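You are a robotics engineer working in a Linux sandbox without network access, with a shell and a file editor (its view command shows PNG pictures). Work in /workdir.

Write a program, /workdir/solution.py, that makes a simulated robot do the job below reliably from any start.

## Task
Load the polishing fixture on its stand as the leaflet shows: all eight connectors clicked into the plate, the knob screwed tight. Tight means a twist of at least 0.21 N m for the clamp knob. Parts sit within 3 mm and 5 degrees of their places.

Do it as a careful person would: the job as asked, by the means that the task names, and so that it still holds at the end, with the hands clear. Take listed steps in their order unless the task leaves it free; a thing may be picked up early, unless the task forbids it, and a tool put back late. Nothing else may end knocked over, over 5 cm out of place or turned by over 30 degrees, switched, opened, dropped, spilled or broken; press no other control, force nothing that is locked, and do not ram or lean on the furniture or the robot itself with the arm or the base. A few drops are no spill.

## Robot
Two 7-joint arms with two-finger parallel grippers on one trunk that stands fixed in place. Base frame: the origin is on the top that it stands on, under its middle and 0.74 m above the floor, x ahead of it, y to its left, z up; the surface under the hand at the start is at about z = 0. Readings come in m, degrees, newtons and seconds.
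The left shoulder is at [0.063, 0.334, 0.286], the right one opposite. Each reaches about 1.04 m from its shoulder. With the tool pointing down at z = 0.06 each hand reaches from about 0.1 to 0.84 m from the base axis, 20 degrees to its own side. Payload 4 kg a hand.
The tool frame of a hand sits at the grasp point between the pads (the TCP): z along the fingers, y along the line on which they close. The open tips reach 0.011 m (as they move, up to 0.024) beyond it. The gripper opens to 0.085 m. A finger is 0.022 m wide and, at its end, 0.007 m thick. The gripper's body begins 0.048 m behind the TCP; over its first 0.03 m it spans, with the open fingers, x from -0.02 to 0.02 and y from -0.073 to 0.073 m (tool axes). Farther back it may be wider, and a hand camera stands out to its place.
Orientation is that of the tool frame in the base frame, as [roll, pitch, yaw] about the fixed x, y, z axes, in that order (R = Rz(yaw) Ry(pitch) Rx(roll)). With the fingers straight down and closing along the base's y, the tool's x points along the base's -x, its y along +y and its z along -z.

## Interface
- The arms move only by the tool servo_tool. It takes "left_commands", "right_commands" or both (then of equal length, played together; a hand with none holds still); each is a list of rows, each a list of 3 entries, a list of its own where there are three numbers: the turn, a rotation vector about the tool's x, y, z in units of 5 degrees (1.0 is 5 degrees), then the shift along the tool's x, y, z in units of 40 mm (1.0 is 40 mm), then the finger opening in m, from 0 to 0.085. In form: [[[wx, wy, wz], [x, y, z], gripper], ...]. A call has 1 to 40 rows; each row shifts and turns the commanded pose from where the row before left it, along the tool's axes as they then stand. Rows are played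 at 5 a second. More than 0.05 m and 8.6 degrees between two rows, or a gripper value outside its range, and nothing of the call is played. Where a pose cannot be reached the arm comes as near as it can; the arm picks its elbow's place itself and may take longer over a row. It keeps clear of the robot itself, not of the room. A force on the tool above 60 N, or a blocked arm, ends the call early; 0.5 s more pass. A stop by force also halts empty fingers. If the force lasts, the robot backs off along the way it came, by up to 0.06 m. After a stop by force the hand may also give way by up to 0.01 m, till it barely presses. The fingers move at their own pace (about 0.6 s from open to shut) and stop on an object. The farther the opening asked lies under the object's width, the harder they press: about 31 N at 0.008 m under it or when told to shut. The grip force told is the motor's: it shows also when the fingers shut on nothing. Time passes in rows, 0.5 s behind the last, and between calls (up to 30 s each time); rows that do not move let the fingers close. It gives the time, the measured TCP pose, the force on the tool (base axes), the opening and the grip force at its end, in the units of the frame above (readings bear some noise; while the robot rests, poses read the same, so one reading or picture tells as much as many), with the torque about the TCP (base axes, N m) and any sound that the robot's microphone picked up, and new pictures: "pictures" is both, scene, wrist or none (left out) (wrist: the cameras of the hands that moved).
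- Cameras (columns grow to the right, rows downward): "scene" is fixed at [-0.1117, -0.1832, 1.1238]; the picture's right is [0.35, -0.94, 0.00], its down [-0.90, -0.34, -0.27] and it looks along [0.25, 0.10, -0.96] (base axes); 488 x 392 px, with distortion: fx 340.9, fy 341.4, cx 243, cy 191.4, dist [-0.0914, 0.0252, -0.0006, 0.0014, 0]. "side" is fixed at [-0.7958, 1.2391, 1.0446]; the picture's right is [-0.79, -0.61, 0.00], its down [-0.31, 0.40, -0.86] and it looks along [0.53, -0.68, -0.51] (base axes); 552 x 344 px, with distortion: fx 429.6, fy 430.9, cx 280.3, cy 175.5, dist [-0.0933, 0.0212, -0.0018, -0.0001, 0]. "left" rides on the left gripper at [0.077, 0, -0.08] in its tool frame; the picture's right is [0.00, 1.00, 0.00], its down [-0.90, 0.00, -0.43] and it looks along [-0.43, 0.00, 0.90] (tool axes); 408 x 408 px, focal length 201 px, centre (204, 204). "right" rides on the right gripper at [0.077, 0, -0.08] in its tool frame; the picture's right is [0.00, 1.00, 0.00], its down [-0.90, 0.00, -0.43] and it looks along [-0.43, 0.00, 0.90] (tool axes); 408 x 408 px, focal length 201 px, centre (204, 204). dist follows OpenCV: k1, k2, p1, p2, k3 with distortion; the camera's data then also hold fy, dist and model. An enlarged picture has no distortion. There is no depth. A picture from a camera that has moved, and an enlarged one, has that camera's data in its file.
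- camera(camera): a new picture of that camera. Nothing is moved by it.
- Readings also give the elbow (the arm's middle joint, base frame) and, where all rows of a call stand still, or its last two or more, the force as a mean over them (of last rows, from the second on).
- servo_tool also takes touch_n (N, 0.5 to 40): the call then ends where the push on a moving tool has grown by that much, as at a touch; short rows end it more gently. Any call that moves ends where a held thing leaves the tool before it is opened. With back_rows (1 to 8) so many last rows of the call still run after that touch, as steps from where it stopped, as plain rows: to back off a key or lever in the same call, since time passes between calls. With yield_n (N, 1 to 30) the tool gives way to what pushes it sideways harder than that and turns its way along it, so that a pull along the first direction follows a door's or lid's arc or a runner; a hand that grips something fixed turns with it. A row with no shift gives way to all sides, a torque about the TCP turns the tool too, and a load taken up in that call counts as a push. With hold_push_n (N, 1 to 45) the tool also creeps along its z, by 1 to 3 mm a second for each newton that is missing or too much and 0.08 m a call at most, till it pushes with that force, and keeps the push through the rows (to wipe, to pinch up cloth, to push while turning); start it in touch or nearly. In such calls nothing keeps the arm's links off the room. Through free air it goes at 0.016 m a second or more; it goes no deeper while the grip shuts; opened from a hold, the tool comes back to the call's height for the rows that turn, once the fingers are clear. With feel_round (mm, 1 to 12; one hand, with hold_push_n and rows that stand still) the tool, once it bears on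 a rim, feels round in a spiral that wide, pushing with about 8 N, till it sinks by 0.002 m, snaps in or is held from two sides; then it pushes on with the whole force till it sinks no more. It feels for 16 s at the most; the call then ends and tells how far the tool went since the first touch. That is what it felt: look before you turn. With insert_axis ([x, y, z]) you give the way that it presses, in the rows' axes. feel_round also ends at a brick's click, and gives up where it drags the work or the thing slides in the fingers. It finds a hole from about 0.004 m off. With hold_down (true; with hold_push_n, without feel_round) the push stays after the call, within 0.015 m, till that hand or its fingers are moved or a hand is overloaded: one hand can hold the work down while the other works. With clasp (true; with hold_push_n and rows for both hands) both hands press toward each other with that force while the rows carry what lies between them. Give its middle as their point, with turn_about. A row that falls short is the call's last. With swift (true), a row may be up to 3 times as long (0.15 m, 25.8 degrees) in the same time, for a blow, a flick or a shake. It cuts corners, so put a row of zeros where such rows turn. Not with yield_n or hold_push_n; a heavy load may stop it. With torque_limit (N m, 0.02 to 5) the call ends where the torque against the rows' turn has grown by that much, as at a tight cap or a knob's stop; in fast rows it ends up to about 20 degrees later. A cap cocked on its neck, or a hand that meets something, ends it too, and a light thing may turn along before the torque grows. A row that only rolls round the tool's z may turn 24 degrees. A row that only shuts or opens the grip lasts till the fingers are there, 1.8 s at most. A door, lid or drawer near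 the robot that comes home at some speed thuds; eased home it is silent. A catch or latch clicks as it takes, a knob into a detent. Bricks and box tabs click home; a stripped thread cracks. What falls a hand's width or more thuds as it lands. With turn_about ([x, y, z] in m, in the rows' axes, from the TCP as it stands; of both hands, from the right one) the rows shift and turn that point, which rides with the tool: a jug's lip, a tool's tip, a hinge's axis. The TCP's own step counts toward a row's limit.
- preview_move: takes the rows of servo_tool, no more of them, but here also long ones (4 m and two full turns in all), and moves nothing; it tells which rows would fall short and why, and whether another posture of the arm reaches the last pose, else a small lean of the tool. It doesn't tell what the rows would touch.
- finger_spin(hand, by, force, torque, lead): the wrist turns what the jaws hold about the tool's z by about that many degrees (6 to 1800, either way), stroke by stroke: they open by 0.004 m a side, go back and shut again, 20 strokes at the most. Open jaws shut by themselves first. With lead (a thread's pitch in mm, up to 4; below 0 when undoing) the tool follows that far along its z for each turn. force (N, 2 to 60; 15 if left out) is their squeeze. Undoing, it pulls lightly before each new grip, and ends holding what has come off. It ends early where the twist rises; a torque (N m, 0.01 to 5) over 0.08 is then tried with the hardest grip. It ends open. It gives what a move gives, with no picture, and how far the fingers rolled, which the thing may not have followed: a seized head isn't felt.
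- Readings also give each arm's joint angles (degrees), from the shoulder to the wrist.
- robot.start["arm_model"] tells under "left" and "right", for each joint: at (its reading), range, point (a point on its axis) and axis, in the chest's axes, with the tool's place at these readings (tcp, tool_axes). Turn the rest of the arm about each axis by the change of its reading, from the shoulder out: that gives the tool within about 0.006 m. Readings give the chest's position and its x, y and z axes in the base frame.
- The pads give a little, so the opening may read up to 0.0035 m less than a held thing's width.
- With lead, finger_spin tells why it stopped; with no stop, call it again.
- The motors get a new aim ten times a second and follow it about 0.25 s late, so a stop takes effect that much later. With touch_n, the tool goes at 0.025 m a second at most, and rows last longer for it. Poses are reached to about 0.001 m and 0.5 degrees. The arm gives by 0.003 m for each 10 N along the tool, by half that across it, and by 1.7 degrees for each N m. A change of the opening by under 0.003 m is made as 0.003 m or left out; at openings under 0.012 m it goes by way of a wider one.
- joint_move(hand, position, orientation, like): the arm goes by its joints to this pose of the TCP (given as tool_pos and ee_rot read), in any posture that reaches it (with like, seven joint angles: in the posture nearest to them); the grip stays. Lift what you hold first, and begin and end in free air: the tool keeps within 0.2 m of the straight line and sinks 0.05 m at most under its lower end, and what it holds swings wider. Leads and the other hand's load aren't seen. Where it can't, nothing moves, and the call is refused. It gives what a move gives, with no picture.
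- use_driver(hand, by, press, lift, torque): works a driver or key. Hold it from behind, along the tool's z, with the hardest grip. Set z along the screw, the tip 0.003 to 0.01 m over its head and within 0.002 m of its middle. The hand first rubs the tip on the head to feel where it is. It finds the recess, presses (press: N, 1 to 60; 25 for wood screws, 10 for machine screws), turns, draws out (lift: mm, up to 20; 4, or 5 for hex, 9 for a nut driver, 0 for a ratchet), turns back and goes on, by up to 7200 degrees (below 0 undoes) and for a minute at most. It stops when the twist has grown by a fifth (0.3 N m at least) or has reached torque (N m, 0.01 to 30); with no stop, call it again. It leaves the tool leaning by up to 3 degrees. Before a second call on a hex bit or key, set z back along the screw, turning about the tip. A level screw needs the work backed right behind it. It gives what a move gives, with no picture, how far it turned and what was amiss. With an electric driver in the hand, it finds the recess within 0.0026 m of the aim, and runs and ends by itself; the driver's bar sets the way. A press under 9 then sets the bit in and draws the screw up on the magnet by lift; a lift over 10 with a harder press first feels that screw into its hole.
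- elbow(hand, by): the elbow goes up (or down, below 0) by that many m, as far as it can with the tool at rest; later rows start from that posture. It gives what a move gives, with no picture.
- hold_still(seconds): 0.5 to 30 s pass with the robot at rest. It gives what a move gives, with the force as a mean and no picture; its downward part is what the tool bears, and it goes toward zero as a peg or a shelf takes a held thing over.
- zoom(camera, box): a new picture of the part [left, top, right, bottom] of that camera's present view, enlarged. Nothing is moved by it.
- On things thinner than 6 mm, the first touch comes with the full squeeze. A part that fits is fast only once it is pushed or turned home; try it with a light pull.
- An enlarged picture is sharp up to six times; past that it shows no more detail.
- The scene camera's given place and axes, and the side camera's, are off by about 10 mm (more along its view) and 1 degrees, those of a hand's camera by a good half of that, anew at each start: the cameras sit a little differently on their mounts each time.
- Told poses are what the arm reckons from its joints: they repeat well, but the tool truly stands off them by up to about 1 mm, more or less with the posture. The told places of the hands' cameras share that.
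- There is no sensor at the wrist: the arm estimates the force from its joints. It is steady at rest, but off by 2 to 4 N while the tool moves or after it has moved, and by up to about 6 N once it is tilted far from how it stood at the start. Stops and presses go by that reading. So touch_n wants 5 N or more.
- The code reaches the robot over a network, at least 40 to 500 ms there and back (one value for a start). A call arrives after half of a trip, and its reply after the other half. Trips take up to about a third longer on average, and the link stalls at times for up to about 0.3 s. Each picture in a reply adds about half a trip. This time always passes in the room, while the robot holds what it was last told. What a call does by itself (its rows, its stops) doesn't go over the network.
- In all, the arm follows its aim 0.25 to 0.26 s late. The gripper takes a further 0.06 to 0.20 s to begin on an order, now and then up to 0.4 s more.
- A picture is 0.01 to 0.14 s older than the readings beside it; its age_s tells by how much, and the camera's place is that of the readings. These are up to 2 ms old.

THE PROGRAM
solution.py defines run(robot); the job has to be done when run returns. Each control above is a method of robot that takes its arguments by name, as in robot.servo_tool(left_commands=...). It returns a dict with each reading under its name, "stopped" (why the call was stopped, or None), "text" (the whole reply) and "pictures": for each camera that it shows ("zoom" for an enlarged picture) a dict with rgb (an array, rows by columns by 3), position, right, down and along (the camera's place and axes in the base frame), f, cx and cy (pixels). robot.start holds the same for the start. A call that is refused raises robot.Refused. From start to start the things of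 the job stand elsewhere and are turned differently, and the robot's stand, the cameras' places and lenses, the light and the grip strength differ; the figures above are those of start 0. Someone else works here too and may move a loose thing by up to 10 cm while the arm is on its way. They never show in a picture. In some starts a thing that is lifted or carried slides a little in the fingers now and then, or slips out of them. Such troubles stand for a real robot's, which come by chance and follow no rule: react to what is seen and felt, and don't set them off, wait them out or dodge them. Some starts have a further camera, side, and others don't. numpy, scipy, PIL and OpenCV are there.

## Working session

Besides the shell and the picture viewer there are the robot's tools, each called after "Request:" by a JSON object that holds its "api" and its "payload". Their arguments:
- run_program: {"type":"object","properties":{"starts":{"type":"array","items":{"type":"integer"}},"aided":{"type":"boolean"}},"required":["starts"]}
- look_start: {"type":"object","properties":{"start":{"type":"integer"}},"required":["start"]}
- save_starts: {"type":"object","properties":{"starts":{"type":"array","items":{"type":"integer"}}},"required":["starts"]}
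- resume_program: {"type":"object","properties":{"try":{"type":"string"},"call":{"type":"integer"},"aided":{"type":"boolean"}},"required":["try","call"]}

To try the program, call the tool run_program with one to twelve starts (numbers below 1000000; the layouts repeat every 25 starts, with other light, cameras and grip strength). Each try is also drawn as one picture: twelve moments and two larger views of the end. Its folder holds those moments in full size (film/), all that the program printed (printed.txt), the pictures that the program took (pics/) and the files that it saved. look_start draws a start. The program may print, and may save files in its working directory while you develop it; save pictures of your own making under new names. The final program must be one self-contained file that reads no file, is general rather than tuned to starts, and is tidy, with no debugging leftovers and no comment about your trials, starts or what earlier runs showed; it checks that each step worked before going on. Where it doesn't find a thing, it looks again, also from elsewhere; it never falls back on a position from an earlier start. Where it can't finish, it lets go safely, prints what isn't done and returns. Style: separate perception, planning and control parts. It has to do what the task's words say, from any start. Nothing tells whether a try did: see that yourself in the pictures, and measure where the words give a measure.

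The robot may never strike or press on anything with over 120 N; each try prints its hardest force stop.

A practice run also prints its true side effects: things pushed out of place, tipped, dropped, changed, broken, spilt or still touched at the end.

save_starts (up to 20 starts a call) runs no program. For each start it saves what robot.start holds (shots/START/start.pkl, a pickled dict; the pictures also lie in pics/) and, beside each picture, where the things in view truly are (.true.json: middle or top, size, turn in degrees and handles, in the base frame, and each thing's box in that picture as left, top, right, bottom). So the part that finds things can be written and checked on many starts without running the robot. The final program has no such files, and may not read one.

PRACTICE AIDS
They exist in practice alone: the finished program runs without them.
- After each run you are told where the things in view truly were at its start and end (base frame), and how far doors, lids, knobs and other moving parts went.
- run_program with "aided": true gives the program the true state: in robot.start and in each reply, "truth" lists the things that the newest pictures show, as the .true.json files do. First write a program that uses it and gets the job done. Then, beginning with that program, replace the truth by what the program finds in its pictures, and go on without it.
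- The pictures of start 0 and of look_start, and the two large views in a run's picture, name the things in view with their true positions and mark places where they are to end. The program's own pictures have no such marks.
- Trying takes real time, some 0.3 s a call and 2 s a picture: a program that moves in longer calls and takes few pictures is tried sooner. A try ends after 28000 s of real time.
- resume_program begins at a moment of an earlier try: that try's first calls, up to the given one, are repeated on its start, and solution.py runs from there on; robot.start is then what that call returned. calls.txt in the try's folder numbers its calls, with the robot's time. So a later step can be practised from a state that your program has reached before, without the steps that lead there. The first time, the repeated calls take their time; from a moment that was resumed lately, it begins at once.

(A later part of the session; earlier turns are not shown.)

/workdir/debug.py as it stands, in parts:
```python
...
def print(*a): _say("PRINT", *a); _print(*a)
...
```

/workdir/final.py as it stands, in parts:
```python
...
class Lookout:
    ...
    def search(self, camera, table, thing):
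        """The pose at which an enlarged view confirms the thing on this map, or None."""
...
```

Request:
{"api": "run_program", "payload": {"starts": [0,1,4,5,10,14], "aided": true}}

```text
start 0: the program ran to its end; ended at 443 s after 351 calls; force stops 0; side effects: wp plug1 on the floor; picture: runs/030_start0/film.png
truly, at the start (base frame, m): polishing plate middle [0.221, 0.239, 0.047], turned 32.0 degrees; boot guide middle [0.197, 0.452, 0.015], turned -12.0 degrees; large ring weight middle [0.296, -0.411, 0.007], turned -36.0 degrees; small ring weight middle [0.011, -0.189, 0.007], turned -132.0 degrees; cured connector middle [0.213, -0.131, 0.036], turned -86.0 degrees; cured connector middle [0.216, -0.173, 0.036], turned -86.0 degrees; cured connector middle [0.219, -0.215, 0.036], turned -86.0 degrees; cured connector middle [0.221, -0.257, 0.036], turned -86.0 degrees; cured connector middle [0.341, -0.121, 0.036], turned -112.0 degrees; cured connector middle [0.326, -0.16, 0.036], turned -112.0 degrees; cured connector middle [0.31, -0.199, 0.036], turned -112.0 degrees; cured connector middle [0.295, -0.238, 0.036], turned -112.0 degrees; clamp knob middle [0.121, -0.059, 0.009], turned -91.0 degrees; leaflet middle [0.509, -0.003, 0.133], turned -93.0 degrees; far connector holder middle [0.318, -0.179, 0.009], turned -112.0 degrees; near connector holder middle [0.217, -0.194, 0.009], turned -86.0 degrees
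truly, at the end (base frame, m): polishing plate middle [0.255, 0.0, 0.077], turned 89.0 degrees; boot guide middle [0.197, 0.452, 0.015], turned -12.0 degrees; large ring weight middle [0.296, -0.411, 0.007], turned -36.0 degrees; small ring weight middle [0.011, -0.189, 0.007], turned -132.0 degrees; cured connector middle [0.236, -0.044, 0.061], turned -91.0 degrees; cured connector middle [0.221, -0.257, 0.036], turned -86.0 degrees; cured connector middle [0.273, -0.045, 0.061], turned -91.0 degrees; clamp knob middle [0.121, -0.059, 0.009], turned -91.0 degrees
Setback: the connector slipped out.
Setback: the connector slipped out.
Setback: the connector slipped out.
Setback: a joint move was refused: it found no way there; nothing moved.
Setback: there is no place for the connector.
Setback: there is no place for the connector.
Setback: there is no place for the connector.
Setback: there is no place for the connector.
Setback: there is no place for the connector.
Setback: there is no place for the connector.
EXP too many setbacks in a row
Setback: no grasp brings the connector on.
Setback: no grasp brings the connector on.
Setback: no grasp brings the connector on.
Setback: no grasp brings the connector on.
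Setback: no grasp brings the connector on.
Setback: no grasp brings the connector on.
Setback: no grasp brings the connector on.
Setback: no grasp brings the connector on.
EXP too many setbacks in a row
end {'calls': 346, 't': 443.4, 'pics': 117}

start 1: the program ran to its end; ended at 666 s after 411 calls; force stops 0; side effects: none; picture: runs/030_start1/film.png
truly, at the start (base frame, m): polishing plate middle [0.119, 0.171, 0.047], turned 111.0 degrees; boot guide middle [0.324, 0.43, 0.015], turned 37.0 degrees; large ring weight middle [0.483, -0.337, 0.007], turned -121.0 degrees; small ring weight middle [0.315, -0.25, 0.007], turned 28.0 degrees; cured connector middle [0.081, -0.048, 0.036], turned -80.0 degrees; cured connector middle [0.088, -0.089, 0.036], turned -80.0 degrees; cured connector middle [0.096, -0.13, 0.036], turned -80.0 degrees; cured connector middle [0.24, -0.183, 0.036], turned -110.0 degrees; cured connector middle [0.225, -0.222, 0.036], turned -110.0 degrees; cured connector middle [0.21, -0.262, 0.036], turned -110.0 degrees; cured connector middle [0.196, -0.301, 0.036], turned -110.0 degrees; clamp knob middle [0.349, 0.291, 0.009], turned -122.0 degrees; leaflet middle [0.475, 0.031, 0.133], turned -92.0 degrees; far connector holder middle [0.218, -0.242, 0.009], turned -110.0 degrees
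truly, at the end (base frame, m): polishing plate middle [0.255, 0.0, 0.077], turned 89.0 degrees; boot guide middle [0.324, 0.43, 0.015], turned 37.0 degrees; large ring weight middle [0.483, -0.337, 0.007], turned -121.0 degrees; small ring weight middle [0.315, -0.25, 0.007], turned 28.0 degrees; cured connector middle [0.236, -0.044, 0.061], turned -91.0 degrees; cured connector middle [0.21, -0.017, 0.061], turned -91.0 degrees; cured connector middle [0.238, 0.045, 0.061], turned -91.0 degrees; cured connector middle [0.135, -0.184, 0.004], turned -8.0 degrees; cured connector middle [0.328, 0.031, 0.004], turned -20.0 degrees; cured connector middle [0.36, -0.073, 0.004], turned 2.0 degrees; cured connector middle [0.274, 0.043, 0.061], turned -91.0 degrees; cured connector middle [0.299, -0.019, 0.061], turned -91.0 degrees; clamp knob middle [0.349, 0.291, 0.009], turned -122.0 degrees
Setback: the connector slipped out.
Setback: the connector slipped out.
Setback: the connector slipped out.
Setback: a joint move was refused: it found no way there; nothing moved.
Setback: no grasp brings the connector on.
Setback: no grasp brings the connector on.
Setback: no grasp brings the connector on.
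Setback: no grasp brings the connector on.
Setback: no grasp brings the connector on.
Setback: no grasp brings the connector on.
Setback: no grasp brings the connector on.
Setback: no grasp brings the connector on.
EXP too many setbacks in a row
Setback: no grasp brings the connector on.
Setback: no grasp brings the connector on.
Setback: no grasp brings the connector on.
Setback: no grasp brings the connector on.
Setback: no grasp brings the connector on.
Setback: no grasp brings the connector on.
Setback: no grasp brings the connector on.
Setback: no grasp brings the connector on.
EXP too many setbacks in a row
Setback: the connector slipped out.
Setback: the connector slipped out.
Setback: a joint move was refused: it found no way there; nothing moved.
Setback: no grasp brings the connector on.
Setback: no grasp brings the connector on.
Setback: no grasp brings the connector on.
Setback: no grasp brings the connector on.
Setback: no grasp brings the connector on.
Setback: no grasp brings the connector on.
Setback: no grasp brings the connector on.
Setback: no grasp brings the connector on.
EXP too many setbacks in a row
end {'calls': 403, 't': 665.7, 'pics': 145}

start 4: the program ran to its end; ended at 833 s after 499 calls; force stops 0; side effects: none; picture: runs/030_start4/film.png
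truly, at the start (base frame, m): polishing plate middle [0.022, 0.171, 0.047], turned -97.0 degrees; boot guide middle [0.282, 0.462, 0.015], turned 66.0 degrees; large ring weight middle [0.193, -0.336, 0.007], turned 32.0 degrees; small ring weight middle [0.312, -0.123, 0.007], turned 96.0 degrees; cured connector middle [0.068, -0.065, 0.036], turned -82.0 degrees; cured connector middle [0.073, -0.106, 0.036], turned -82.0 degrees; cured connector middle [0.079, -0.148, 0.036], turned -82.0 degrees; cured connector middle [0.084, -0.189, 0.036], turned -82.0 degrees; cured connector middle [0.192, -0.094, 0.036], turned -70.0 degrees; cured connector middle [0.206, -0.134, 0.036], turned -70.0 degrees; cured connector middle [0.221, -0.173, 0.036], turned -70.0 degrees; cured connector middle [0.235, -0.212, 0.036], turned -70.0 degrees; clamp knob middle [0.218, 0.197, 0.009], turned 152.0 degrees; leaflet middle [0.481, -0.004, 0.133], turned -84.0 degrees; far connector holder middle [0.214, -0.153, 0.009], turned -70.0 degrees
truly, at the end (base frame, m): polishing plate middle [0.205, 0.05, 0.077], turned -91.0 degrees; boot guide middle [0.282, 0.462, 0.015], turned 66.0 degrees; large ring weight middle [0.193, -0.336, 0.007], turned 32.0 degrees; small ring weight middle [0.312, -0.123, 0.007], turned 96.0 degrees; cured connector middle [0.186, 0.007, 0.061], turned -90.0 degrees; cured connector middle [0.159, -0.013, 0.012], turned 65.0 degrees; cured connector middle [0.187, 0.095, 0.062], turned -92.0 degrees; cured connector middle [0.16, 0.032, 0.061], turned -91.0 degrees; cured connector middle [0.223, 0.005, 0.061], turned -91.0 degrees; cured connector middle [0.197, 0.022, 0.045], turned -80.0 degrees; cured connector middle [0.25, 0.068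, 0.061], turned -91.0 degrees; cured connector middle [0.249, 0.031, 0.061], turned -91.0 degrees; clamp knob middle [0.218, 0.197, 0.009], turned 152.0 degrees
Setback: the polishing plate slipped out.
Setback: the polishing plate has slid in the fingers.
Setback: the connector slipped out.
Setback: the connector slipped out.
Setback: the connector slipped out.
Setback: the connector has slid in the fingers.
Setback: no grasp brings the connector on.
Setback: no grasp brings the connector on.
Setback: no grasp brings the connector on.
Setback: no grasp brings the connector on.
Setback: no grasp brings the connector on.
Setback: no grasp brings the connector on.
Setback: no grasp brings the connector on.
Setback: no grasp brings the connector on.
EXP too many setbacks in a row
Setback: the connector slipped out.
Setback: the connector slipped out.
Setback: a joint move was refused: it found no way there; nothing moved.
Setback: a joint move was refused: it found no way there; nothing moved.
Setback: a joint move was refused: it found no way there; nothing moved.
Setback: a joint move was refused: it found no way there; nothing moved.
Setback: a joint move was refused: it found no way there; nothing moved.
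Setback: a joint move was refused: it found no way there; nothing moved.
Setback: a joint move was refused: it found no way there; nothing moved.
Setback: a joint move was refused: it found no way there; nothing moved.
EXP too many setbacks in a row
Setback: the connector isn't seen in its place.
Setback: the connector has slid in the fingers.
end {'calls': 492, 't': 832.9, 'pics': 173}

start 5: the program ran to its end; ended at 345 s after 225 calls; force stops 0; side effects: none; picture: runs/030_start5/film.png
truly, at the start (base frame, m): polishing plate middle [0.138, -0.019, 0.047], turned -171.0 degrees; boot guide middle [0.16, 0.175, 0.015], turned -107.0 degrees; large ring weight middle [0.41, -0.45, 0.007], turned 6.0 degrees; small ring weight middle [0.317, -0.557, 0.007], turned 171.0 degrees; cured connector middle [0.181, -0.329, 0.036], turned -105.0 degrees; cured connector middle [0.17, -0.369, 0.036], turned -105.0 degrees; cured connector middle [0.159, -0.41, 0.036], turned -105.0 degrees; cured connector middle [0.148, -0.45, 0.036], turned -105.0 degrees; cured connector middle [0.29, -0.344, 0.036], turned -99.0 degrees; cured connector middle [0.284, -0.385, 0.036], turned -99.0 degrees; cured connector middle [0.277, -0.427, 0.036], turned -99.0 degrees; cured connector middle [0.27, -0.468, 0.036], turned -99.0 degrees; clamp knob middle [0.25, 0.058, 0.009], turned -143.0 degrees; leaflet middle [0.483, -0.132, 0.133], turned -101.0 degrees; far connector holder middle [0.28, -0.406, 0.009], turned -99.0 degrees; near connector holder middle [0.164, -0.389, 0.009], turned -105.0 degrees
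truly, at the end (base frame, m): polishing plate middle [0.254, -0.2, 0.077], turned 90.0 degrees; boot guide middle [0.16, 0.175, 0.015], turned -107.0 degrees; large ring weight middle [0.41, -0.45, 0.007], turned 6.0 degrees; small ring weight middle [0.317, -0.557, 0.007], turned 171.0 degrees; cured connector middle [0.181, -0.329, 0.036], turned -105.0 degrees; cured connector middle [0.17, -0.369, 0.036], turned -105.0 degrees; cured connector middle [0.159, -0.41, 0.036], turned -105.0 degrees; cured connector middle [0.148, -0.45, 0.036], turned -105.0 degrees; cured connector middle [0.336, -0.297, 0.007], turned -91.0 degrees; cured connector middle [0.299, -0.182, 0.061], turned -90.0 degrees; cured connector middle [0.321, -0.321, 0.004], turned -97.0 degrees; cured connector middle [0.273, -0.207, 0.046], turned -97.0 degrees; clamp knob middle [0.25, 0.058, 0.009], turned -143.0 degrees; far connector holder middle [0.28, -0.406, 0.009], turned -99.0 degrees; leaflet middle [0.483, -0.132, 0.133], turned -101.0 degrees; near connector holder middle [0.164, -0.389, 0.009], turned -105.0 degrees
Setback: the connector slipped out.
Setback: the connector slipped out.
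Setback: the connector slipped out.
EXP the connector isn't found
Traceback (most recent call last):
  File "solution.py", line 2211, in run
    try: _run(_Robot(robot))
         ~~~~^^^^^^^^^^^^^^^
  File "solution.py", line 2243, in _run
    try: job.work_through(step); break
         ~~~~~~~~~~~~~~~~^^^^^^
  File "solution.py", line 2107, in work_through
    self.bring_held(ends[1]) if self.handler.held else self.bring_one(*ends)
                                                       ~~~~~~~~~~~~~~^^^^^^^
  File "solution.py", line 2097, in bring_one
    self.handler.pick(transfer.arm, transfer.pick)
    ~~~~~~~~~~~~~~~~~^^^^^^^^^^^^^^^^^^^^^^^^^^^^^
  File "solution.py", line 2178, in g
    r = f(*a, **k)
  File "solution.py", line 1868, in pick
    self.lookout.check_part(arm, part)
    ~~~~~~~~~~~~~~~~~~~~~~~^^^^^^^^^^^
  File "solution.py", line 1820, in check_part
    self.miss(part)
    ~~~~~~~~~^^^^^^
  File "solution.py", line 1797, in miss
    self.world.lose(thing)
    ~~~~~~~~~~~~~~~^^^^^^^
  File "solution.py", line 833, in lose
    self.things.remove(thing)
    ~~~~~~~~~~~~~~~~~~^^^^^^^
ValueError: list.remove(x): x not in list

end {'calls': 221, 't': 343.7, 'pics': 114}

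start 10: the program ran to its end; ended at 837 s after 589 calls; force stops 0; side effects: none; picture: runs/030_start10/film.png
truly, at the start (base frame, m): polishing plate middle [0.253, 0.1, 0.047], turned 54.0 degrees; boot guide middle [0.464, 0.261, 0.015], turned -41.0 degrees; large ring weight middle [0.221, -0.52, 0.007], turned -100.0 degrees; small ring weight middle [0.31, -0.533, 0.007], turned -156.0 degrees; cured connector middle [0.157, -0.245, 0.036], turned -87.0 degrees; cured connector middle [0.159, -0.287, 0.036], turned -87.0 degrees; cured connector middle [0.162, -0.329, 0.036], turned -87.0 degrees; cured connector middle [0.164, -0.371, 0.036], turned -87.0 degrees; cured connector middle [0.357, -0.252, 0.036], turned -95.0 degrees; cured connector middle [0.353, -0.294, 0.036], turned -95.0 degrees; cured connector middle [0.349, -0.335, 0.036], turned -95.0 degrees; cured connector middle [0.345, -0.377, 0.036], turned -95.0 degrees; clamp knob middle [0.362, -0.074, 0.009], turned 102.0 degrees; leaflet middle [0.505, -0.159, 0.133], turned -87.0 degrees; far connector holder middle [0.351, -0.314, 0.009], turned -95.0 degrees; leaflet middle [0.876, -0.18, 0.133], turned 90.0 degrees
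truly, at the end (base frame, m): polishing plate middle [0.255, -0.1, 0.077], turned 89.0 degrees; boot guide middle [0.464, 0.261, 0.015], turned -41.0 degrees; large ring weight middle [0.221, -0.52, 0.007], turned -100.0 degrees; small ring weight middle [0.31, -0.533, 0.007], turned -156.0 degrees; cured connector middle [0.191, -0.128, 0.004], turned -7.0 degrees; cured connector middle [0.21, -0.118, 0.062], turned -91.0 degrees; cured connector middle [0.128, -0.299, 0.004], turned 170.0 degrees; cured connector middle [0.328, -0.248, 0.005], turned -101.0 degrees; cured connector middle [0.3, -0.083, 0.061], turned -89.0 degrees; cured connector middle [0.272, -0.145, 0.061], turned -91.0 degrees; cured connector middle [0.298, -0.12, 0.061], turned 91.0 degrees; clamp knob middle [0.362, -0.074, 0.009], turned 102.0 degrees
Setback: the connector slipped out.
Setback: the fingers didn't close on the connector.
Setback: the connector isn't seen in its place.
Setback: the connector slipped out.
Setback: the right arm didn't arrive: stopped (right hand): the held thing left the tool; the commanded pose is now the measured one.
Setback: the connector slipped out.
Setback: the connector slipped out.
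Setback: the connector isn't seen in its place.
Setback: the connector slipped out.
Setback: the connector slipped out.
Setback: the connector isn't seen in its place.
Setback: the connector isn't seen in its place.
Setback: the connector isn't seen in its place.
EXP too many setbacks in a row
Setback: the connector slipped out.
Setback: no grasp brings the connector on.
Setback: no grasp brings the connector on.
Setback: no grasp brings the connector on.
Setback: no grasp brings the connector on.
Setback: no grasp brings the connector on.
Setback: no grasp brings the connector on.
Setback: no grasp brings the connector on.
EXP too many setbacks in a row
Setback: no grasp brings the connector on.
Setback: no grasp brings the connector on.
Setback: no grasp brings the connector on.
Setback: no grasp brings the connector on.
Setback: no grasp brings the connector on.
Setback: no grasp brings the connector on.
Setback: no grasp brings the connector on.
Setback: no grasp brings the connector on.
EXP too many setbacks in a row
end {'calls': 580, 't': 837.0, 'pics': 231}

start 14: the program ran to its end; ended at 858 s after 608 calls; force stops 0; side effects: none; picture: runs/030_start14/film.png
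truly, at the start (base frame, m): polishing plate middle [0.114, -0.095, 0.047], turned 20.0 degrees; boot guide middle [-0.092, -0.213, 0.015], turned 67.0 degrees; large ring weight middle [0.421, -0.588, 0.007], turned -149.0 degrees; small ring weight middle [0.486, -0.322, 0.007], turned -137.0 degrees; cured connector middle [0.299, -0.406, 0.036], turned -66.0 degrees; cured connector middle [0.316, -0.444, 0.036], turned -66.0 degrees; cured connector middle [0.333, -0.482, 0.036], turned -66.0 degrees; cured connector middle [0.351, -0.52, 0.036], turned -66.0 degrees; cured connector middle [0.404, -0.346, 0.036], turned -54.0 degrees; cured connector middle [0.429, -0.38, 0.036], turned -54.0 degrees; cured connector middle [0.454, -0.414, 0.036], turned -54.0 degrees; cured connector middle [0.478, -0.448, 0.036], turned -54.0 degrees; clamp knob middle [0.29, -0.137, 0.009], turned -178.0 degrees; far connector holder middle [0.441, -0.397, 0.009], turned -54.0 degrees; leaflet middle [0.382, 0.017, 0.133], turned -40.0 degrees; near connector holder middle [0.325, -0.463, 0.009], turned -66.0 degrees
truly, at the end (base frame, m): polishing plate middle [0.251, -0.244, 0.077], turned -45.0 degrees; boot guide middle [-0.092, -0.213, 0.015], turned 67.0 degrees; large ring weight middle [0.421, -0.588, 0.007], turned -149.0 degrees; small ring weight middle [0.486, -0.322, 0.007], turned -137.0 degrees; cured connector middle [0.296, -0.401, 0.036], turned -66.0 degrees; cured connector middle [0.336, -0.366, 0.004], turned -44.0 degrees; cured connector middle [0.343, -0.401, 0.008], turned 148.0 degrees; cured connector middle [0.532, -0.166, 0.005], turned -46.0 degrees; cured connector middle [0.684, -0.462, 0.004], turned 101.0 degrees; cured connector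 middle [0.269, -0.2, 0.061], turned -45.0 degrees; cured connector middle [0.295, -0.262, 0.061], turned -45.0 degrees; clamp knob middle [0.29, -0.137, 0.009], turned -178.0 degrees
Setback: the polishing plate isn't seen in its place.
Setback: the polishing plate has slid in the fingers.
Setback: the connector slipped out.
Setback: the connector isn't seen in its place.
Setback: the connector isn't seen in its place.
Setback: the connector isn't seen in its place.
Setback: the connector isn't seen in its place.
Setback: the right arm didn't arrive: stopped (right hand): the held thing left the tool; the commanded pose is now the measured one.
Setback: the connector slipped out.
EXP too many setbacks in a row
Setback: the connector slipped out.
Setback: the connector slipped out.
Setback: the left arm didn't arrive: stopped (left hand): the held thing left the tool; the commanded pose is now the measured one.
Setback: the connector slipped out.
Setback: no grasp brings the connector on.
Setback: no grasp brings the connector on.
Setback: no grasp brings the connector on.
Setback: no grasp brings the connector on.
EXP too many setbacks in a row
Setback: the connector slipped out.
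Setback: the connector slipped out.
Setback: the connector slipped out.
EXP the connector isn't found
Setback: no grasp brings the connector on.
Setback: no grasp brings the connector on.
Setback: no grasp brings the connector on.
Setback: no grasp brings the connector on.
Setback: no grasp brings the connector on.
Setback: no grasp brings the connector on.
Setback: no grasp brings the connector on.
Setback: no grasp brings the connector on.
EXP too many setbacks in a row
Setback: no grasp brings the connector on.
Setback: no grasp brings the connector on.
Setback: no grasp brings the connector on.
Setback: no grasp brings the connector on.
Setback: no grasp brings the connector on.
Setback: no grasp brings the connector on.
Setback: no grasp brings the connector on.
Setback: no grasp brings the connector on.
EXP too many setbacks in a row
end {'calls': 597, 't': 858.0, 'pics': 251}
```

```bash
cd /workdir && cat > sm.py <<'EOF'
import sys,re
for s in sys.argv[2:]:
    print('==',s); last=None; on=False
    for l in open(f'runs/{sys.argv[1]}_start{s}/debug.txt'):
        if not re.search('DROP|TRUTH|silh|PICK conn|PLACE conn|PRINT',l): continue
        n=l.split()[0][1:]; t=re.sub(r'\s+',' ',l.split(']',1)[1].strip()).replace('connector ','').replace('PRINT Setback: ','! ').replace('[ ','[')
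        t=re.sub(r'(\d)\.\d+(?=[ \]])',r'\1',t) if not t.startswith(('TRUTH','silh')) else t
        if t.startswith('DROP'): on=True
        if on and t!=last and 'slipped out' not in t: print(n,t[:110])
        if t.startswith('PLACE') and 'STAGE' not in t: on=False
        last=t
EOF
python3 sm.py 030 0 1 4
```

```text
== 0
103 DROP [326 -139 151]
105 TRUTH []
114 silh#48,45 mid[123.51 -291.2 27.5 ] lean0 dir0 s0.00/0.00
118 silh#51,45 mid[319.84 -121.93 34.58] lean0 dir-106 s0.94/1.00
118 silh#51,48 mid[309.51 -133.7 27.5 ] lean0 dir0 s0.00/0.00
118 PICK right y270 t0 c1 [319 -121 7]
127 PLACE right y270 t0 c3 [299 18 33]
177 DROP [231 -70 148]
179 TRUTH [([0.191, -0.087, 0.005], 173.0, 90)]
188 silh#72,69 mid[192.8 -85.75 6.67] lean91 dir175 s0.38/0.75
192 silh#75,69 mid[45.05 -221.1 27.5 ] lean0 dir0 s0.00/0.00
192 silh#75,72 mid[45.05 -221.1 27.5 ] lean0 dir0 s0.00/0.00
196 silh#78,69 mid[191.12 -87.55 4.8 ] lean92 dir175 s0.39/0.65
196 silh#78,72 mid[191.9 -86.89 5.29] lean90 dir174 s0.70/0.88
196 silh#78,75 mid[187.55 -90.6 27.5 ] lean0 dir0 s0.00/0.00
196 PICK right y0 t-70 c5 [219 -89 5]
208 PLACE right y0 t-70 c0 [246 150 4. ] STAGE
218 PICK right y0 t-35 c0 [246 147 4. ]
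229 PLACE right y0 t-35 c2 [126 127 0. ] STAGE
240 PICK right y270 t0 c0 [127 128 0. ]
252 PLACE right y90 t0 c3 [211 18 33]
277 DROP [235 -84 151]
279 TRUTH [([0.184, -0.094, 0.008], 21.0, 81)]
288 silh#105,102 mid[184.25 -92.8 9.34] lean79 dir-68 s0.56/0.75
292 silh#108,102 mid[184.05 -92.59 9.51] lean81 dir-69 s0.70/0.71
292 silh#108,105 mid[183.91 -93.33 8.79] lean81 dir-69 s0.70/0.90
292 PICK left y0 t62 c1 [173 -68 4]
306 PLACE left y0 t62 c0 [153 131 0. ] STAGE
310 ! a joint move was refused: it found no way there; nothing moved.
310 ! there is no place for the connector.
310 PRINT EXP too many setbacks in a row
310 TRUTH [([-0.385, 0.079, 0.589], -33.0, 69)]
315 PICK left y0 t0 c1 [218 -214 8]
327 PLACE left y0 t0 c4 [236 -44 33]
== 1
51 DROP [299 4 145]
53 TRUTH [([0.328, 0.031, 0.004], -20.0, 90)]
66 silh#38,32 mid[332.87 33.67 16.66] lean60 dir80 s0.57/0.98
66 silh#38,35 mid[326.77 39.03 20.78] lean135 dir55 s0.45/1.00
70 silh#41,32 mid[105.29 -144.73 27.5 ] lean0 dir0 s0.00/0.00
70 silh#41,35 mid[105.29 -144.73 27.5 ] lean0 dir0 s0.00/0.00
70 silh#41,38 mid[105.29 -144.73 27.5 ] lean0 dir0 s0.00/0.00
77 silh#45,35 mid[328.34 29.88 5.61] lean92 dir71 s0.61/0.88
77 silh#45,38 mid[320.51 47.87 23.8 ] lean38 dir-160 s0.48/0.75
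77 silh#45,41 mid[330.29 41.27 27.5 ] lean0 dir0 s0.00/0.00
81 silh#48,38 mid[325.25 33.45 11.1 ] lean75 dir63 s0.58/1.00
81 silh#48,41 mid[321.29 24.77 27.5 ] lean0 dir0 s0.00/0.00
81 silh#48,45 mid[327.27 31.32 4.59] lean90 dir69 s0.69/0.88
81 PICK right y180 t15 c3 [225 -222 7]
91 DROP [274 37 146]
93 TRUTH [([0.328, 0.031, 0.004], -20.0, 90), ([0.36, -0.073, 0.004], 2.0, 90)]
102 silh#57,54 mid[360.33 -73.4 4.6 ] lean90 dir92 s0.97/1.00
102 PICK left y180 t0 c0 [210 -261 7]
116 DROP [222 -243 147]
118 TRUTH [([0.328, 0.031, 0.004], -20.0, 90), ([0.36, -0.073, 0.004], 2.0, 90), ([0.226, -0.327, 0.009], 145.0, 8
127 silh#66,63 mid[226.01 -326.68 9.34] lean81 dir145 s0.99/1.00
127 PICK left y0 t-75 c1 [248 -342 5]
138 PLACE left y0 t-75 c2 [415 -302 4. ] STAGE
148 PICK left y0 t62 c0 [414 -302 4. ]
159 PLACE left y0 t62 c0 [434 -442 0. ] STAGE
161 ! a joint move was refused: it found no way there; nothing moved.
161 PLACE left y0 t0 c0 [386 -300 0. ] STAGE
171 PICK left y270 t0 c0 [195 -301 7]
181 PLACE left y270 t0 c3 [299 -19 33]
255 DROP [121 -154 146]
257 TRUTH [([0.135, -0.184, 0.004], -8.0, 90), ([0.328, 0.031, 0.004], -20.0, 90), ([0.36, -0.073, 0.004], 2.0, 90
266 silh#105,102 mid[134.76 -183.68 4.89] lean90 dir-99 s0.99/1.00
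266 PICK left y90 t0 c3 [88 -89 7]
276 PLACE left y90 t0 c3 [210 -17 33]
302 DROP [97 -49 144]
304 TRUTH [([0.177, -0.009, 0.005], 71.0, 90), ([0.135, -0.184, 0.004], -8.0, 90), ([0.328, 0.031, 0.004], -20.0, 
313 silh#121,118 mid[179.13 -30.42 25.84] lean21 dir4 s0.49/0.77
317 silh#124,118 mid[177.18 -12.27 8.92] lean92 dir70 s0.58/0.75
317 silh#124,121 mid[178.14 -10.18 4.44] lean91 dir70 s0.63/0.77
321 silh#127,118 mid[181.22 -27.79 24.97] lean26 dir4 s0.55/1.00
321 silh#127,121 mid[178.27 -9.96 4.5 ] lean90 dir71 s0.62/0.77
321 silh#127,124 mid[178.05 -10.89 5.25] lean90 dir70 s0.71/1.00
321 PICK left y0 t95 c4 [168 -36 5]
332 PLACE left y0 t95 c0 [141 -116 4. ] STAGE
342 PICK left y0 t62 c0 [142 -116 4. ]
353 PLACE left y0 t62 c1 [22 -136 0. ] STAGE
368 PICK left y180 t0 c0 [22 -136 -0. ]
372 ! a joint move was refused: it found no way there; nothing moved.
372 PICK left y180 t0 c0 [22 -136 -0. ]
387 PLACE left y0 t0 c4 [235 -43 33]
== 4
102 DROP [227 22 152]
104 TRUTH [([0.197, 0.022, 0.045], -83.0, 90)]
113 silh#58,55 mid[197.89 22.36 45.17] lean90 dir-173 s0.80/1.00
113 PICK right y180 t15 c2 [221 -172 7]
123 DROP [237 8 151]
125 TRUTH [([0.197, 0.022, 0.045], -83.0, 90), ([0.302, -0.011, 0.005], 133.0, 90)]
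134 silh#67,64 mid[301.84 -11.09 5.93] lean88 dir134 s0.92/1.00
134 PICK right y0 t-75 c0 [320 -31 5]
145 PLACE right y0 t-75 c1 [340 -278 4. ] STAGE
155 PICK right y0 t-35 c1 [341 -277 4. ]
166 PLACE right y0 t-35 c0 [521 -297 0. ] STAGE
177 PICK right y90 t0 c0 [520 -298 0. ]
186 PLACE right y270 t0 c3 [249 67 33]
212 DROP [240 -201 145]
214 TRUTH [([0.197, 0.022, 0.045], -83.0, 90)]
223 silh#94,91 mid[228.62 -194.77 16.06] lean122 dir-147 s0.43/0.62
227 silh#97,91 mid[244.45 -183.03 39.81] lean0 dir-162 s0.75/0.79
227 silh#97,94 mid[243.34 -185.02 36.35] lean1 dir-163 s0.58/0.62
227 PICK right y270 t-15 c0 [244 -182 12]
236 PLACE right y270 t-15 c1 [249 32 33]
269 DROP [182 4 145 ]
271 TRUTH [([0.176, 0.034, 0.049], 122.0, 101), ([0.197, 0.022, 0.045], -82.0, 93)]
280 silh#115,112 mid[170.64 32.72 47.55] lean101 dir99 s0.75/0.98
280 PICK right y0 t95 c0 [174 6. 52]
291 PLACE right y0 t95 c0 [33 126 4. ] STAGE
301 PICK right y0 t52 c1 [34 127 4. ]
313 PLACE right y0 t52 c0 [174 287 0. ] STAGE
326 PICK right y180 t15 c2 [72 -105 7 ]
337 DROP [126 25 155]
339 TRUTH [([0.174, 0.288, 0.028], -45.0, 0), ([0.159, -0.013, 0.012], 65.0, 90), ([0.197, 0.021, 0.045], -79.0, 9
348 silh#136,133 mid[158.97 -13.03 10.87] lean92 dir-25 s0.93/1.00
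348 PICK right y180 t15 c3 [78 -147 7]
357 PLACE right y180 t15 c1 [185 93 33]
```

```bash
cd /workdir && python3 sm.py 030 5 10 14 | grep -v "s0.00/0.00" | cut -c1-125
```

```text
== 5
86 DROP [301 -321 141]
88 TRUTH [([0.32, -0.317, 0.004], -94.0, 90)]
97 silh#50,47 mid[320.21 -315.92 7.29] lean87 dir-3 s0.72/0.73
97 PICK right y180 t-15 c0 [269 -467 7]
107 DROP [286 -188. 142]
109 TRUTH [([0.32, -0.317, 0.004], -94.0, 90), ([0.273, -0.207, 0.046], -98.0, 90)]
126 silh#65,62 mid[272.1 -206.19 47.26] lean89 dir-103 s0.62/0.75
132 silh#69,62 mid[272.2 -206.38 46.5 ] lean90 dir-103 s0.61/0.75
132 silh#69,65 mid[272.14 -206.45 46.49] lean89 dir-103 s0.72/1.00
132 PICK right y90 t15 c2 [289 -343 8]
145 DROP [293 -330 144]
147 TRUTH [([0.336, -0.297, 0.007], -91.0, 85), ([0.321, -0.321, 0.004], -97.0, 93), ([0.273, -0.207, 0.046], -97.
156 silh#78,75 mid[312.4 -300.46 18.32] lean96 dir64 s0.34/1.00
160 silh#81,75 mid[334.41 -296.47 10.63] lean91 dir-89 s0.47/0.54
160 silh#81,78 mid[335.6 -294.48 17.76] lean59 dir-89 s0.42/0.54
164 silh#84,75 mid[319.49 -303.8 11.86] lean91 dir-126 s0.32/0.88
164 silh#84,78 mid[318.02 -305.36 15.99] lean91 dir-139 s0.34/0.77
164 silh#84,81 mid[345.34 -300.1 4.37] lean92 dir-89 s0.40/0.42
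172 silh#88,78 mid[339.21 -295.2 8.05] lean103 dir-78 s0.32/0.52
172 silh#88,81 mid[329.69 -290.97 21.94] lean48 dir-110 s0.41/0.77
172 silh#88,84 mid[317.83 -303.68 16.07] lean91 dir-125 s0.34/0.83
178 silh#92,81 mid[343.93 -296.91 12.57] lean113 dir-80 s0.37/0.52
178 silh#92,84 mid[317.2 -305.07 18.02] lean86 dir-129 s0.25/0.46
178 silh#92,88 mid[314.73 -303.72 11.67] lean84 dir62 s0.28/0.75
193 silh#101,88 mid[334.29 -296.62 8.59] lean81 dir-93 s0.46/0.54
193 silh#101,92 mid[325.51 -298.99 33.85] lean23 dir155 s0.27/0.46
205 silh#106,92 mid[328.66 -319.59 22.06] lean42 dir-15 s0.32/0.52
205 silh#106,101 mid[335.1 -296.64 6.53] lean86 dir-91 s0.53/0.56
213 silh#110,101 mid[334.64 -296.89 7.86] lean83 dir-92 s0.54/0.54
213 silh#110,106 mid[343.47 -277.08 25.32] lean23 dir2 s0.48/0.58
217 PRINT EXP the isn't found
217 TRUTH [([0.336, -0.297, 0.007], -91.0, 85), ([0.321, -0.321, 0.004], -97.0, 93), ([0.273, -0.207, 0.046], -97.
217 PICK right y0 t0 c0 [295 -285 144]
221 PRINT Traceback (most recent call last):
== 10
67 DROP [316 -187 145]
69 TRUTH [([0.334, -0.212, 0.007], -126.0, 84)]
78 silh#49,46 mid[333.49 -212.61 8.18] lean82 dir-35 s0.73/0.73
78 PICK right y0 t-90 c1 [311 -196 4]
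89 PLACE right y0 t-90 c1 [292 43 4. ] STAGE
99 PICK right y0 t62 c0 [291 43 4. ]
111 ! the fingers didn't close on the connector.
111 PICK right y0 t62 c0 [289 41 4. ]
114 ! the isn't seen in its place.
122 silh#66,63 mid[243.23 38.63 5.67] lean89 dir52 s0.97/1.00
122 PICK right y0 t52 c0 [226 17 5]
133 PLACE right y0 t52 c0 [286 137 0. ] STAGE
144 PICK right y90 t0 c0 [286 136 0. ]
154 PLACE right y270 t0 c4 [299 -82 33]
223 DROP [316 -162 136]
225 TRUTH [([0.341, -0.208, 0.004], 121.0, 90)]
234 silh#99,96 mid[341.32 -207.57 7.11] lean87 dir31 s0.94/1.00
234 PICK right y0 t-70 c2 [317 -221 5]
245 PLACE right y0 t-70 c2 [230 -341 4. ] STAGE
255 PICK right y0 t52 c1 [230 -340 4. ]
267 PLACE right y0 t52 c1 [90 -520 0. ] STAGE
278 PICK right y90 t30 c1 [90 -520 0. ]
290 PLACE right y90 t30 c0 [298 -119 33]
359 DROP [213 -181 147]
361 TRUTH [([0.191, -0.128, 0.004], -7.0, 90)]
374 silh#144,138 mid[187.98 -143.21 27.11] lean166 dir96 s0.69/1.00
374 PICK left y0 t-120 c0 [188 -149 53]
378 ! the isn't seen in its place.
387 silh#152,149 mid[187.17 -134.42 22.37] lean141 dir94 s0.61/0.77
391 silh#155,149 mid[189.22 -134.35 22.57] lean141 dir87 s0.70/1.00
391 silh#155,152 mid[189.49 -134.62 22.51] lean141 dir86 s0.63/0.79
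391 PICK left y270 t-15 c3 [161 -328 7]
402 DROP [157 -339 164]
404 TRUTH [([0.191, -0.128, 0.004], -7.0, 90), ([0.128, -0.299, 0.004], 170.0, 90)]
413 silh#164,161 mid[127.71 -300.05 5.17] lean89 dir79 s0.69/0.71
413 PICK left y270 t-15 c0 [158 -286 7]
425 DROP [176 -505 256]
427 TRUTH [([0.191, -0.128, 0.004], -7.0, 90), ([0.293, -0.299, 0.004], -52.0, 90), ([0.128, -0.299, 0.004], 170.0
436 silh#173,170 mid[293.08 -298.74 4.93] lean89 dir-142 s0.98/1.00
436 PICK left y0 t-105 c0 [314 -281 4]
439 ! the isn't seen in its place.
447 silh#181,178 mid[293.51 -298.42 4.76] lean90 dir-142 s0.96/1.00
447 PICK left y0 t-105 c1 [315 -281 4]
450 ! the isn't seen in its place.
458 silh#189,186 mid[293.74 -298.1 4.86] lean90 dir-142 s0.99/1.00
458 PICK left y0 t-105 c1 [315 -281 4]
465 ! the isn't seen in its place.
473 silh#198,195 mid[294. -296.88 7.14] lean92 dir-141 s0.74/0.75
473 PICK left y0 t-105 c1 [315 -279 7]
484 PLACE left y0 t-105 c1 [82 -199 4. ] STAGE
495 PRINT EXP too many setbacks in a row
495 TRUTH [([0.191, -0.128, 0.004], -7.0, 90), ([0.054, -0.2, 0.004], -90.0, 90), ([0.128, -0.299, 0.004], 170.0, 
495 PICK left y0 t-35 c1 [80 -199 4. ]
512 PLACE left y0 t-35 c0 [0 -139 0. ] STAGE
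525 PICK left y270 t0 c0 [0 -140 0. ]
534 PLACE left y270 t0 c3 [210 -119 33]
559 DROP [253 -164 139]
561 TRUTH [([0.191, -0.128, 0.004], -7.0, 90), ([0.128, -0.299, 0.004], 170.0, 90), ([0.328, -0.248, 0.005], -101.
570 silh#225,222 mid[331.42 -252.35 4.39] lean92 dir78 s0.48/0.50
574 silh#228,222 mid[190.97 -127.6 4.42] lean95 dir-100 s0.48/0.96
578 silh#231,222 mid[695.53 -490.54 4.67] lean90 dir-103 s0.25/0.29
578 silh#231,225 mid[327.45 -248. 5.52] lean90 dir80 s0.72/0.73
578 silh#231,228 mid[655.65 -463.65 15.11] lean64 dir-125 s0.25/0.27
578 ! no grasp brings the on.
578 PRINT EXP too many setbacks in a row
578 TRUTH [([0.191, -0.128, 0.004], -7.0, 90), ([0.128, -0.299, 0.004], 170.0, 90), ([0.328, -0.248, 0.005], -101.
578 ! no grasp brings the on.
578 PRINT EXP too many setbacks in a row
578 TRUTH [([0.191, -0.128, 0.004], -7.0, 90), ([0.128, -0.299, 0.004], 170.0, 90), ([0.328, -0.248, 0.005], -101.
== 14
90 DROP [355 -269 148]
92 TRUTH [([0.328, -0.303, 0.004], -71.0, 90)]
101 silh#46,43 mid[334.79 -305.68 16.65] lean123 dir-141 s0.42/0.58
105 silh#49,43 mid[327.23 -304.7 4.48] lean90 dir-161 s0.52/0.52
105 silh#49,46 mid[329.04 -306.15 7.84] lean103 dir-151 s0.58/0.65
109 silh#52,43 mid[327.45 -303.75 5.39] lean88 dir-161 s0.74/0.75
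109 silh#52,46 mid[327.17 -303.68 5. ] lean89 dir-161 s0.74/0.75
109 silh#52,49 mid[327.18 -303.75 4.92] lean89 dir-161 s0.76/0.77
109 PICK right y0 t-120 c3 [353 -294 4]
112 ! the isn't seen in its place.
120 silh#60,57 mid[329.15 -301.78 7.91] lean91 dir-161 s0.96/1.00
120 PICK right y0 t-120 c1 [355 -292 8]
123 ! the isn't seen in its place.
131 silh#68,65 mid[325.85 -305.18 5.57] lean88 dir-162 s0.79/1.00
131 PICK right y0 t-85 c3 [352 -296 4]
138 ! the isn't seen in its place.
146 silh#77,74 mid[328.6 -303.11 7.28] lean89 dir-161 s0.75/0.77
146 PICK right y0 t-120 c1 [354 -294 6]
149 ! the isn't seen in its place.
161 silh#88,82 mid[327.02 -302.83 5.21] lean88 dir-161 s0.98/1.00
161 PICK right y0 t-120 c3 [353. -293 4]
172 PLACE right y0 t-120 c0 [572 -374 4. ] STAGE
182 PICK right y0 t52 c0 [572 -374 4. ]
194 PLACE right y0 t52 c0 [672 -354 0. ] STAGE
196 ! the right arm didn't arrive: stopped (right hand): the held thing left the tool; the commanded pose is now t
205 silh#103,100 mid[683.39 -462.49 5.74] lean89 dir-169 s0.95/1.00
205 PRINT EXP too many setbacks in a row
205 TRUTH [([0.684, -0.462, 0.004], 101.0, 90)]
205 PICK right y90 t15 c1 [453 -413 7]
215 DROP [378 -272 148]
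217 TRUTH [([0.684, -0.462, 0.004], 101.0, 90), ([0.351, -0.227, 0.005], -27.0, 90)]
226 silh#112,109 mid[350.38 -226.75 6.89] lean90 dir153 s0.96/1.00
226 PICK right y0 t-105 c0 [374 -239 6]
237 PLACE right y0 t-105 c0 [454 -258 4. ] STAGE
247 PICK right y0 t52 c0 [452 -257 4. ]
259 PLACE right y0 t52 c0 [632 -257 0. ] STAGE
270 PICK right y270 t0 c0 [633 -256 0. ]
280 PLACE right y270 t0 c6 [269 -199 33]
308 DROP [283. -262 151]
310 TRUTH [([0.297, -0.334, 0.008], -73.0, 82), ([0.684, -0.462, 0.004], 101.0, 90)]
319 silh#139,136 mid[297.41 -333.63 10.79] lean81 dir107 s0.99/1.00
319 PICK left y0 t-70 c0 [305 -359 6]
330 PLACE left y0 t-70 c0 [444 -258 4. ] STAGE
340 PICK left y0 t-35 c1 [444 -258 4. ]
351 PLACE left y0 t-35 c0 [544 -238 0. ] STAGE
353 ! the left arm didn't arrive: stopped (left hand): the held thing left the tool; the commanded pose is now the
366 silh#157,151 mid[548.47 -175.98 17.22] lean125 dir-21 s0.50/0.90
370 silh#160,151 mid[523.81 -175.98 22.61] lean62 dir157 s0.44/0.56
370 silh#160,157 mid[554.7 -179.67 18.15] lean127 dir-21 s0.49/1.00
380 silh#164,157 mid[530.15 -177.48 23.02] lean48 dir162 s0.44/0.71
380 silh#164,160 mid[526.61 -179.2 26.34] lean49 dir164 s0.40/0.69
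386 silh#168,157 mid[556.36 -179.1 25.35] lean23 dir-142 s0.38/0.56
386 silh#168,160 mid[526.44 -179.28 22.37] lean53 dir166 s0.32/0.58
386 silh#168,164 mid[549.76 -176.44 19.77] lean50 dir-161 s0.18/0.33
415 silh#178,160 mid[532.69 -167.99 8.73] lean105 dir135 s0.55/0.77
415 silh#178,164 mid[531.97 -167.89 10.81] lean109 dir135 s0.70/0.75
415 silh#178,168 mid[533.34 -166.46 14.14] lean67 dir130 s0.61/0.62
415 ! no grasp brings the on.
415 PRINT EXP too many setbacks in a row
415 TRUTH [([0.532, -0.166, 0.005], -46.0, 89), ([0.684, -0.462, 0.004], 101.0, 90)]
415 PICK right y180 t-15 c0 [316 -444 7]
425 DROP [314 -411 145]
427 TRUTH [([0.532, -0.166, 0.005], -46.0, 89), ([0.684, -0.462, 0.004], 101.0, 90)]
436 silh#187,184 mid[309.2 -396.23 36.63] lean0 dir29 s0.96/0.98
436 PICK right y180 t-15 c0 [350 -520 7]
446 DROP [291 -310 147]
448 TRUTH [([0.313, -0.327, 0.004], 154.0, 90), ([0.532, -0.166, 0.005], -46.0, 89), ([0.684, -0.462, 0.004], 101.
457 silh#196,193 mid[313.41 -326.99 6.3 ] lean90 dir64 s0.97/1.00
457 PICK right y0 t62 c8 [301 -351 6]
468 PLACE right y0 t62 c0 [561 -371 0. ] STAGE
479 PICK right y0 t-15 c1 [561 -370 -0. ]
489 PLACE right y180 t-15 c1 [268 -288 33]
518 DROP [333 -482 145]
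520 TRUTH [([0.296, -0.401, 0.036], -66.0, 13), ([0.336, -0.366, 0.004], -44.0, 90), ([0.343, -0.401, 0.008], 148.
529 silh#217,214 mid[342.99 -402.41 7.95] lean103 dir59 s0.39/1.00
533 silh#220,214 mid[338.73 -378.54 29.36] lean103 dir59 s0.37/0.75
533 silh#220,217 mid[336.42 -365.87 5.61] lean92 dir45 s0.52/1.00
537 silh#223,214 mid[336.93 -366.34 4.65] lean90 dir46 s0.42/0.73
537 silh#223,217 mid[335.85 -363.24 11.93] lean107 dir40 s0.44/0.94
537 silh#223,220 mid[326.18 -397.06 15.64] lean86 dir-73 s0.37/1.00
550 silh#229,217 mid[327.67 -396.72 17.24] lean91 dir-78 s0.37/1.00
550 silh#229,220 mid[325.49 -397.1 16.16] lean86 dir-74 s0.36/1.00
550 silh#229,223 mid[325.67 -397.13 18.82] lean93 dir-74 s0.35/1.00
559 silh#233,220 mid[334.46 -394.37 22.48] lean141 dir159 s0.24/0.67
559 silh#233,223 mid[353.93 -376. 20.57] lean135 dir68 s0.31/0.62
559 silh#233,229 mid[341.03 -363.6 6.35] lean100 dir39 s0.14/0.42
568 silh#238,223 mid[336.75 -365.09 9.56] lean78 dir46 s0.44/0.88
568 silh#238,229 mid[342.34 -401.1 8.19] lean101 dir60 s0.43/0.88
568 silh#238,233 mid[326.18 -402.46 15.48] lean63 dir139 s0.28/0.50
588 silh#247,233 mid[349.83 -398.57 18.81] lean129 dir74 s0.31/0.58
588 silh#247,238 mid[342.79 -400.82 7.26] lean101 dir60 s0.49/0.88
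596 PRINT EXP the isn't found
596 TRUTH [([0.296, -0.401, 0.036], -66.0, 13), ([0.336, -0.366, 0.004], -44.0, 90), ([0.343, -0.401, 0.008], 148.
596 ! no grasp brings the on.
596 PRINT EXP too many setbacks in a row
596 TRUTH [([0.296, -0.401, 0.036], -66.0, 13), ([0.336, -0.366, 0.004], -44.0, 90), ([0.343, -0.401, 0.008], 148.
596 ! no grasp brings the on.
596 PRINT EXP too many setbacks in a row
596 TRUTH [([0.296, -0.401, 0.036], -66.0, 13), ([0.336, -0.366, 0.004], -44.0, 90), ([0.343, -0.401, 0.008], 148.
```

```bash
cd /workdir; ls; cat build.sh; wc -l src/*.py; ls runs | tail -20
```

```text
base0.py
build.sh
cal0.pkl
cals.pkl
clicks.py
debug.py
debug.txt
dev.py
ed.py
emb.py
exp.py
final.py
fit0.py
found.pkl
held_cases.pkl
hv.py
lay.py
lint.py
lv.py
m1.py
m10.py
m11.py
m12.py
m13.py
m14.py
m15.py
m16.py
m17.py
m18.py
m19.py
m2.py
m20.py
m21.py
m22.py
m23.py
m24.py
m25.py
m26.py
m27.py
m28.py
m29.py
m3.py
m30.py
m31.py
m32.py
m33.py
m34.py
m35.py
m36.py
m37.py
m38.py
m39.py
m4.py
m40.py
m5.py
m6.py
m7.py
m8.py
m9.py
mkx.py
mounts.py
old
p1.py
p2.py
p3.py
p4.py
par0.pkl
pics
runs
shots
show.py
sm.py
solution.py
src
start0
t.py
tools.py
v
walls.pkl
xbase.py
#!/bin/bash
cd /workdir; cat src/a_*.py src/b_*.py src/c_*.py src/d_*.py src/d2_*.py src/e_*.py src/f_*.py src/g_*.py src/h_*.py src/i_*.py > final.py
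if [ "$1" = final ]; then cp final.py solution.py; else cat final.py debug.py $@ > solution.py; fi
python3 lint.py; python3 -c "import final" && wc -l final.py
   128 src/a_geom.py
   201 src/b_view.py
   132 src/c_parts.py
   166 src/d2_conn.py
   163 src/d_search.py
    49 src/e_world.py
   265 src/f_arm.py
   349 src/g_plan.py
   179 src/h_control.py
   514 src/i_job.py
  2146 total
027_start36
028_start0
029_start17
029_start18
029_start19
029_start27
029_start28
029_start30
029_start31
029_start32
029_start34
029_start39
029_start41
029_start50
030_start0
030_start1
030_start10
030_start14
030_start4
030_start5
```

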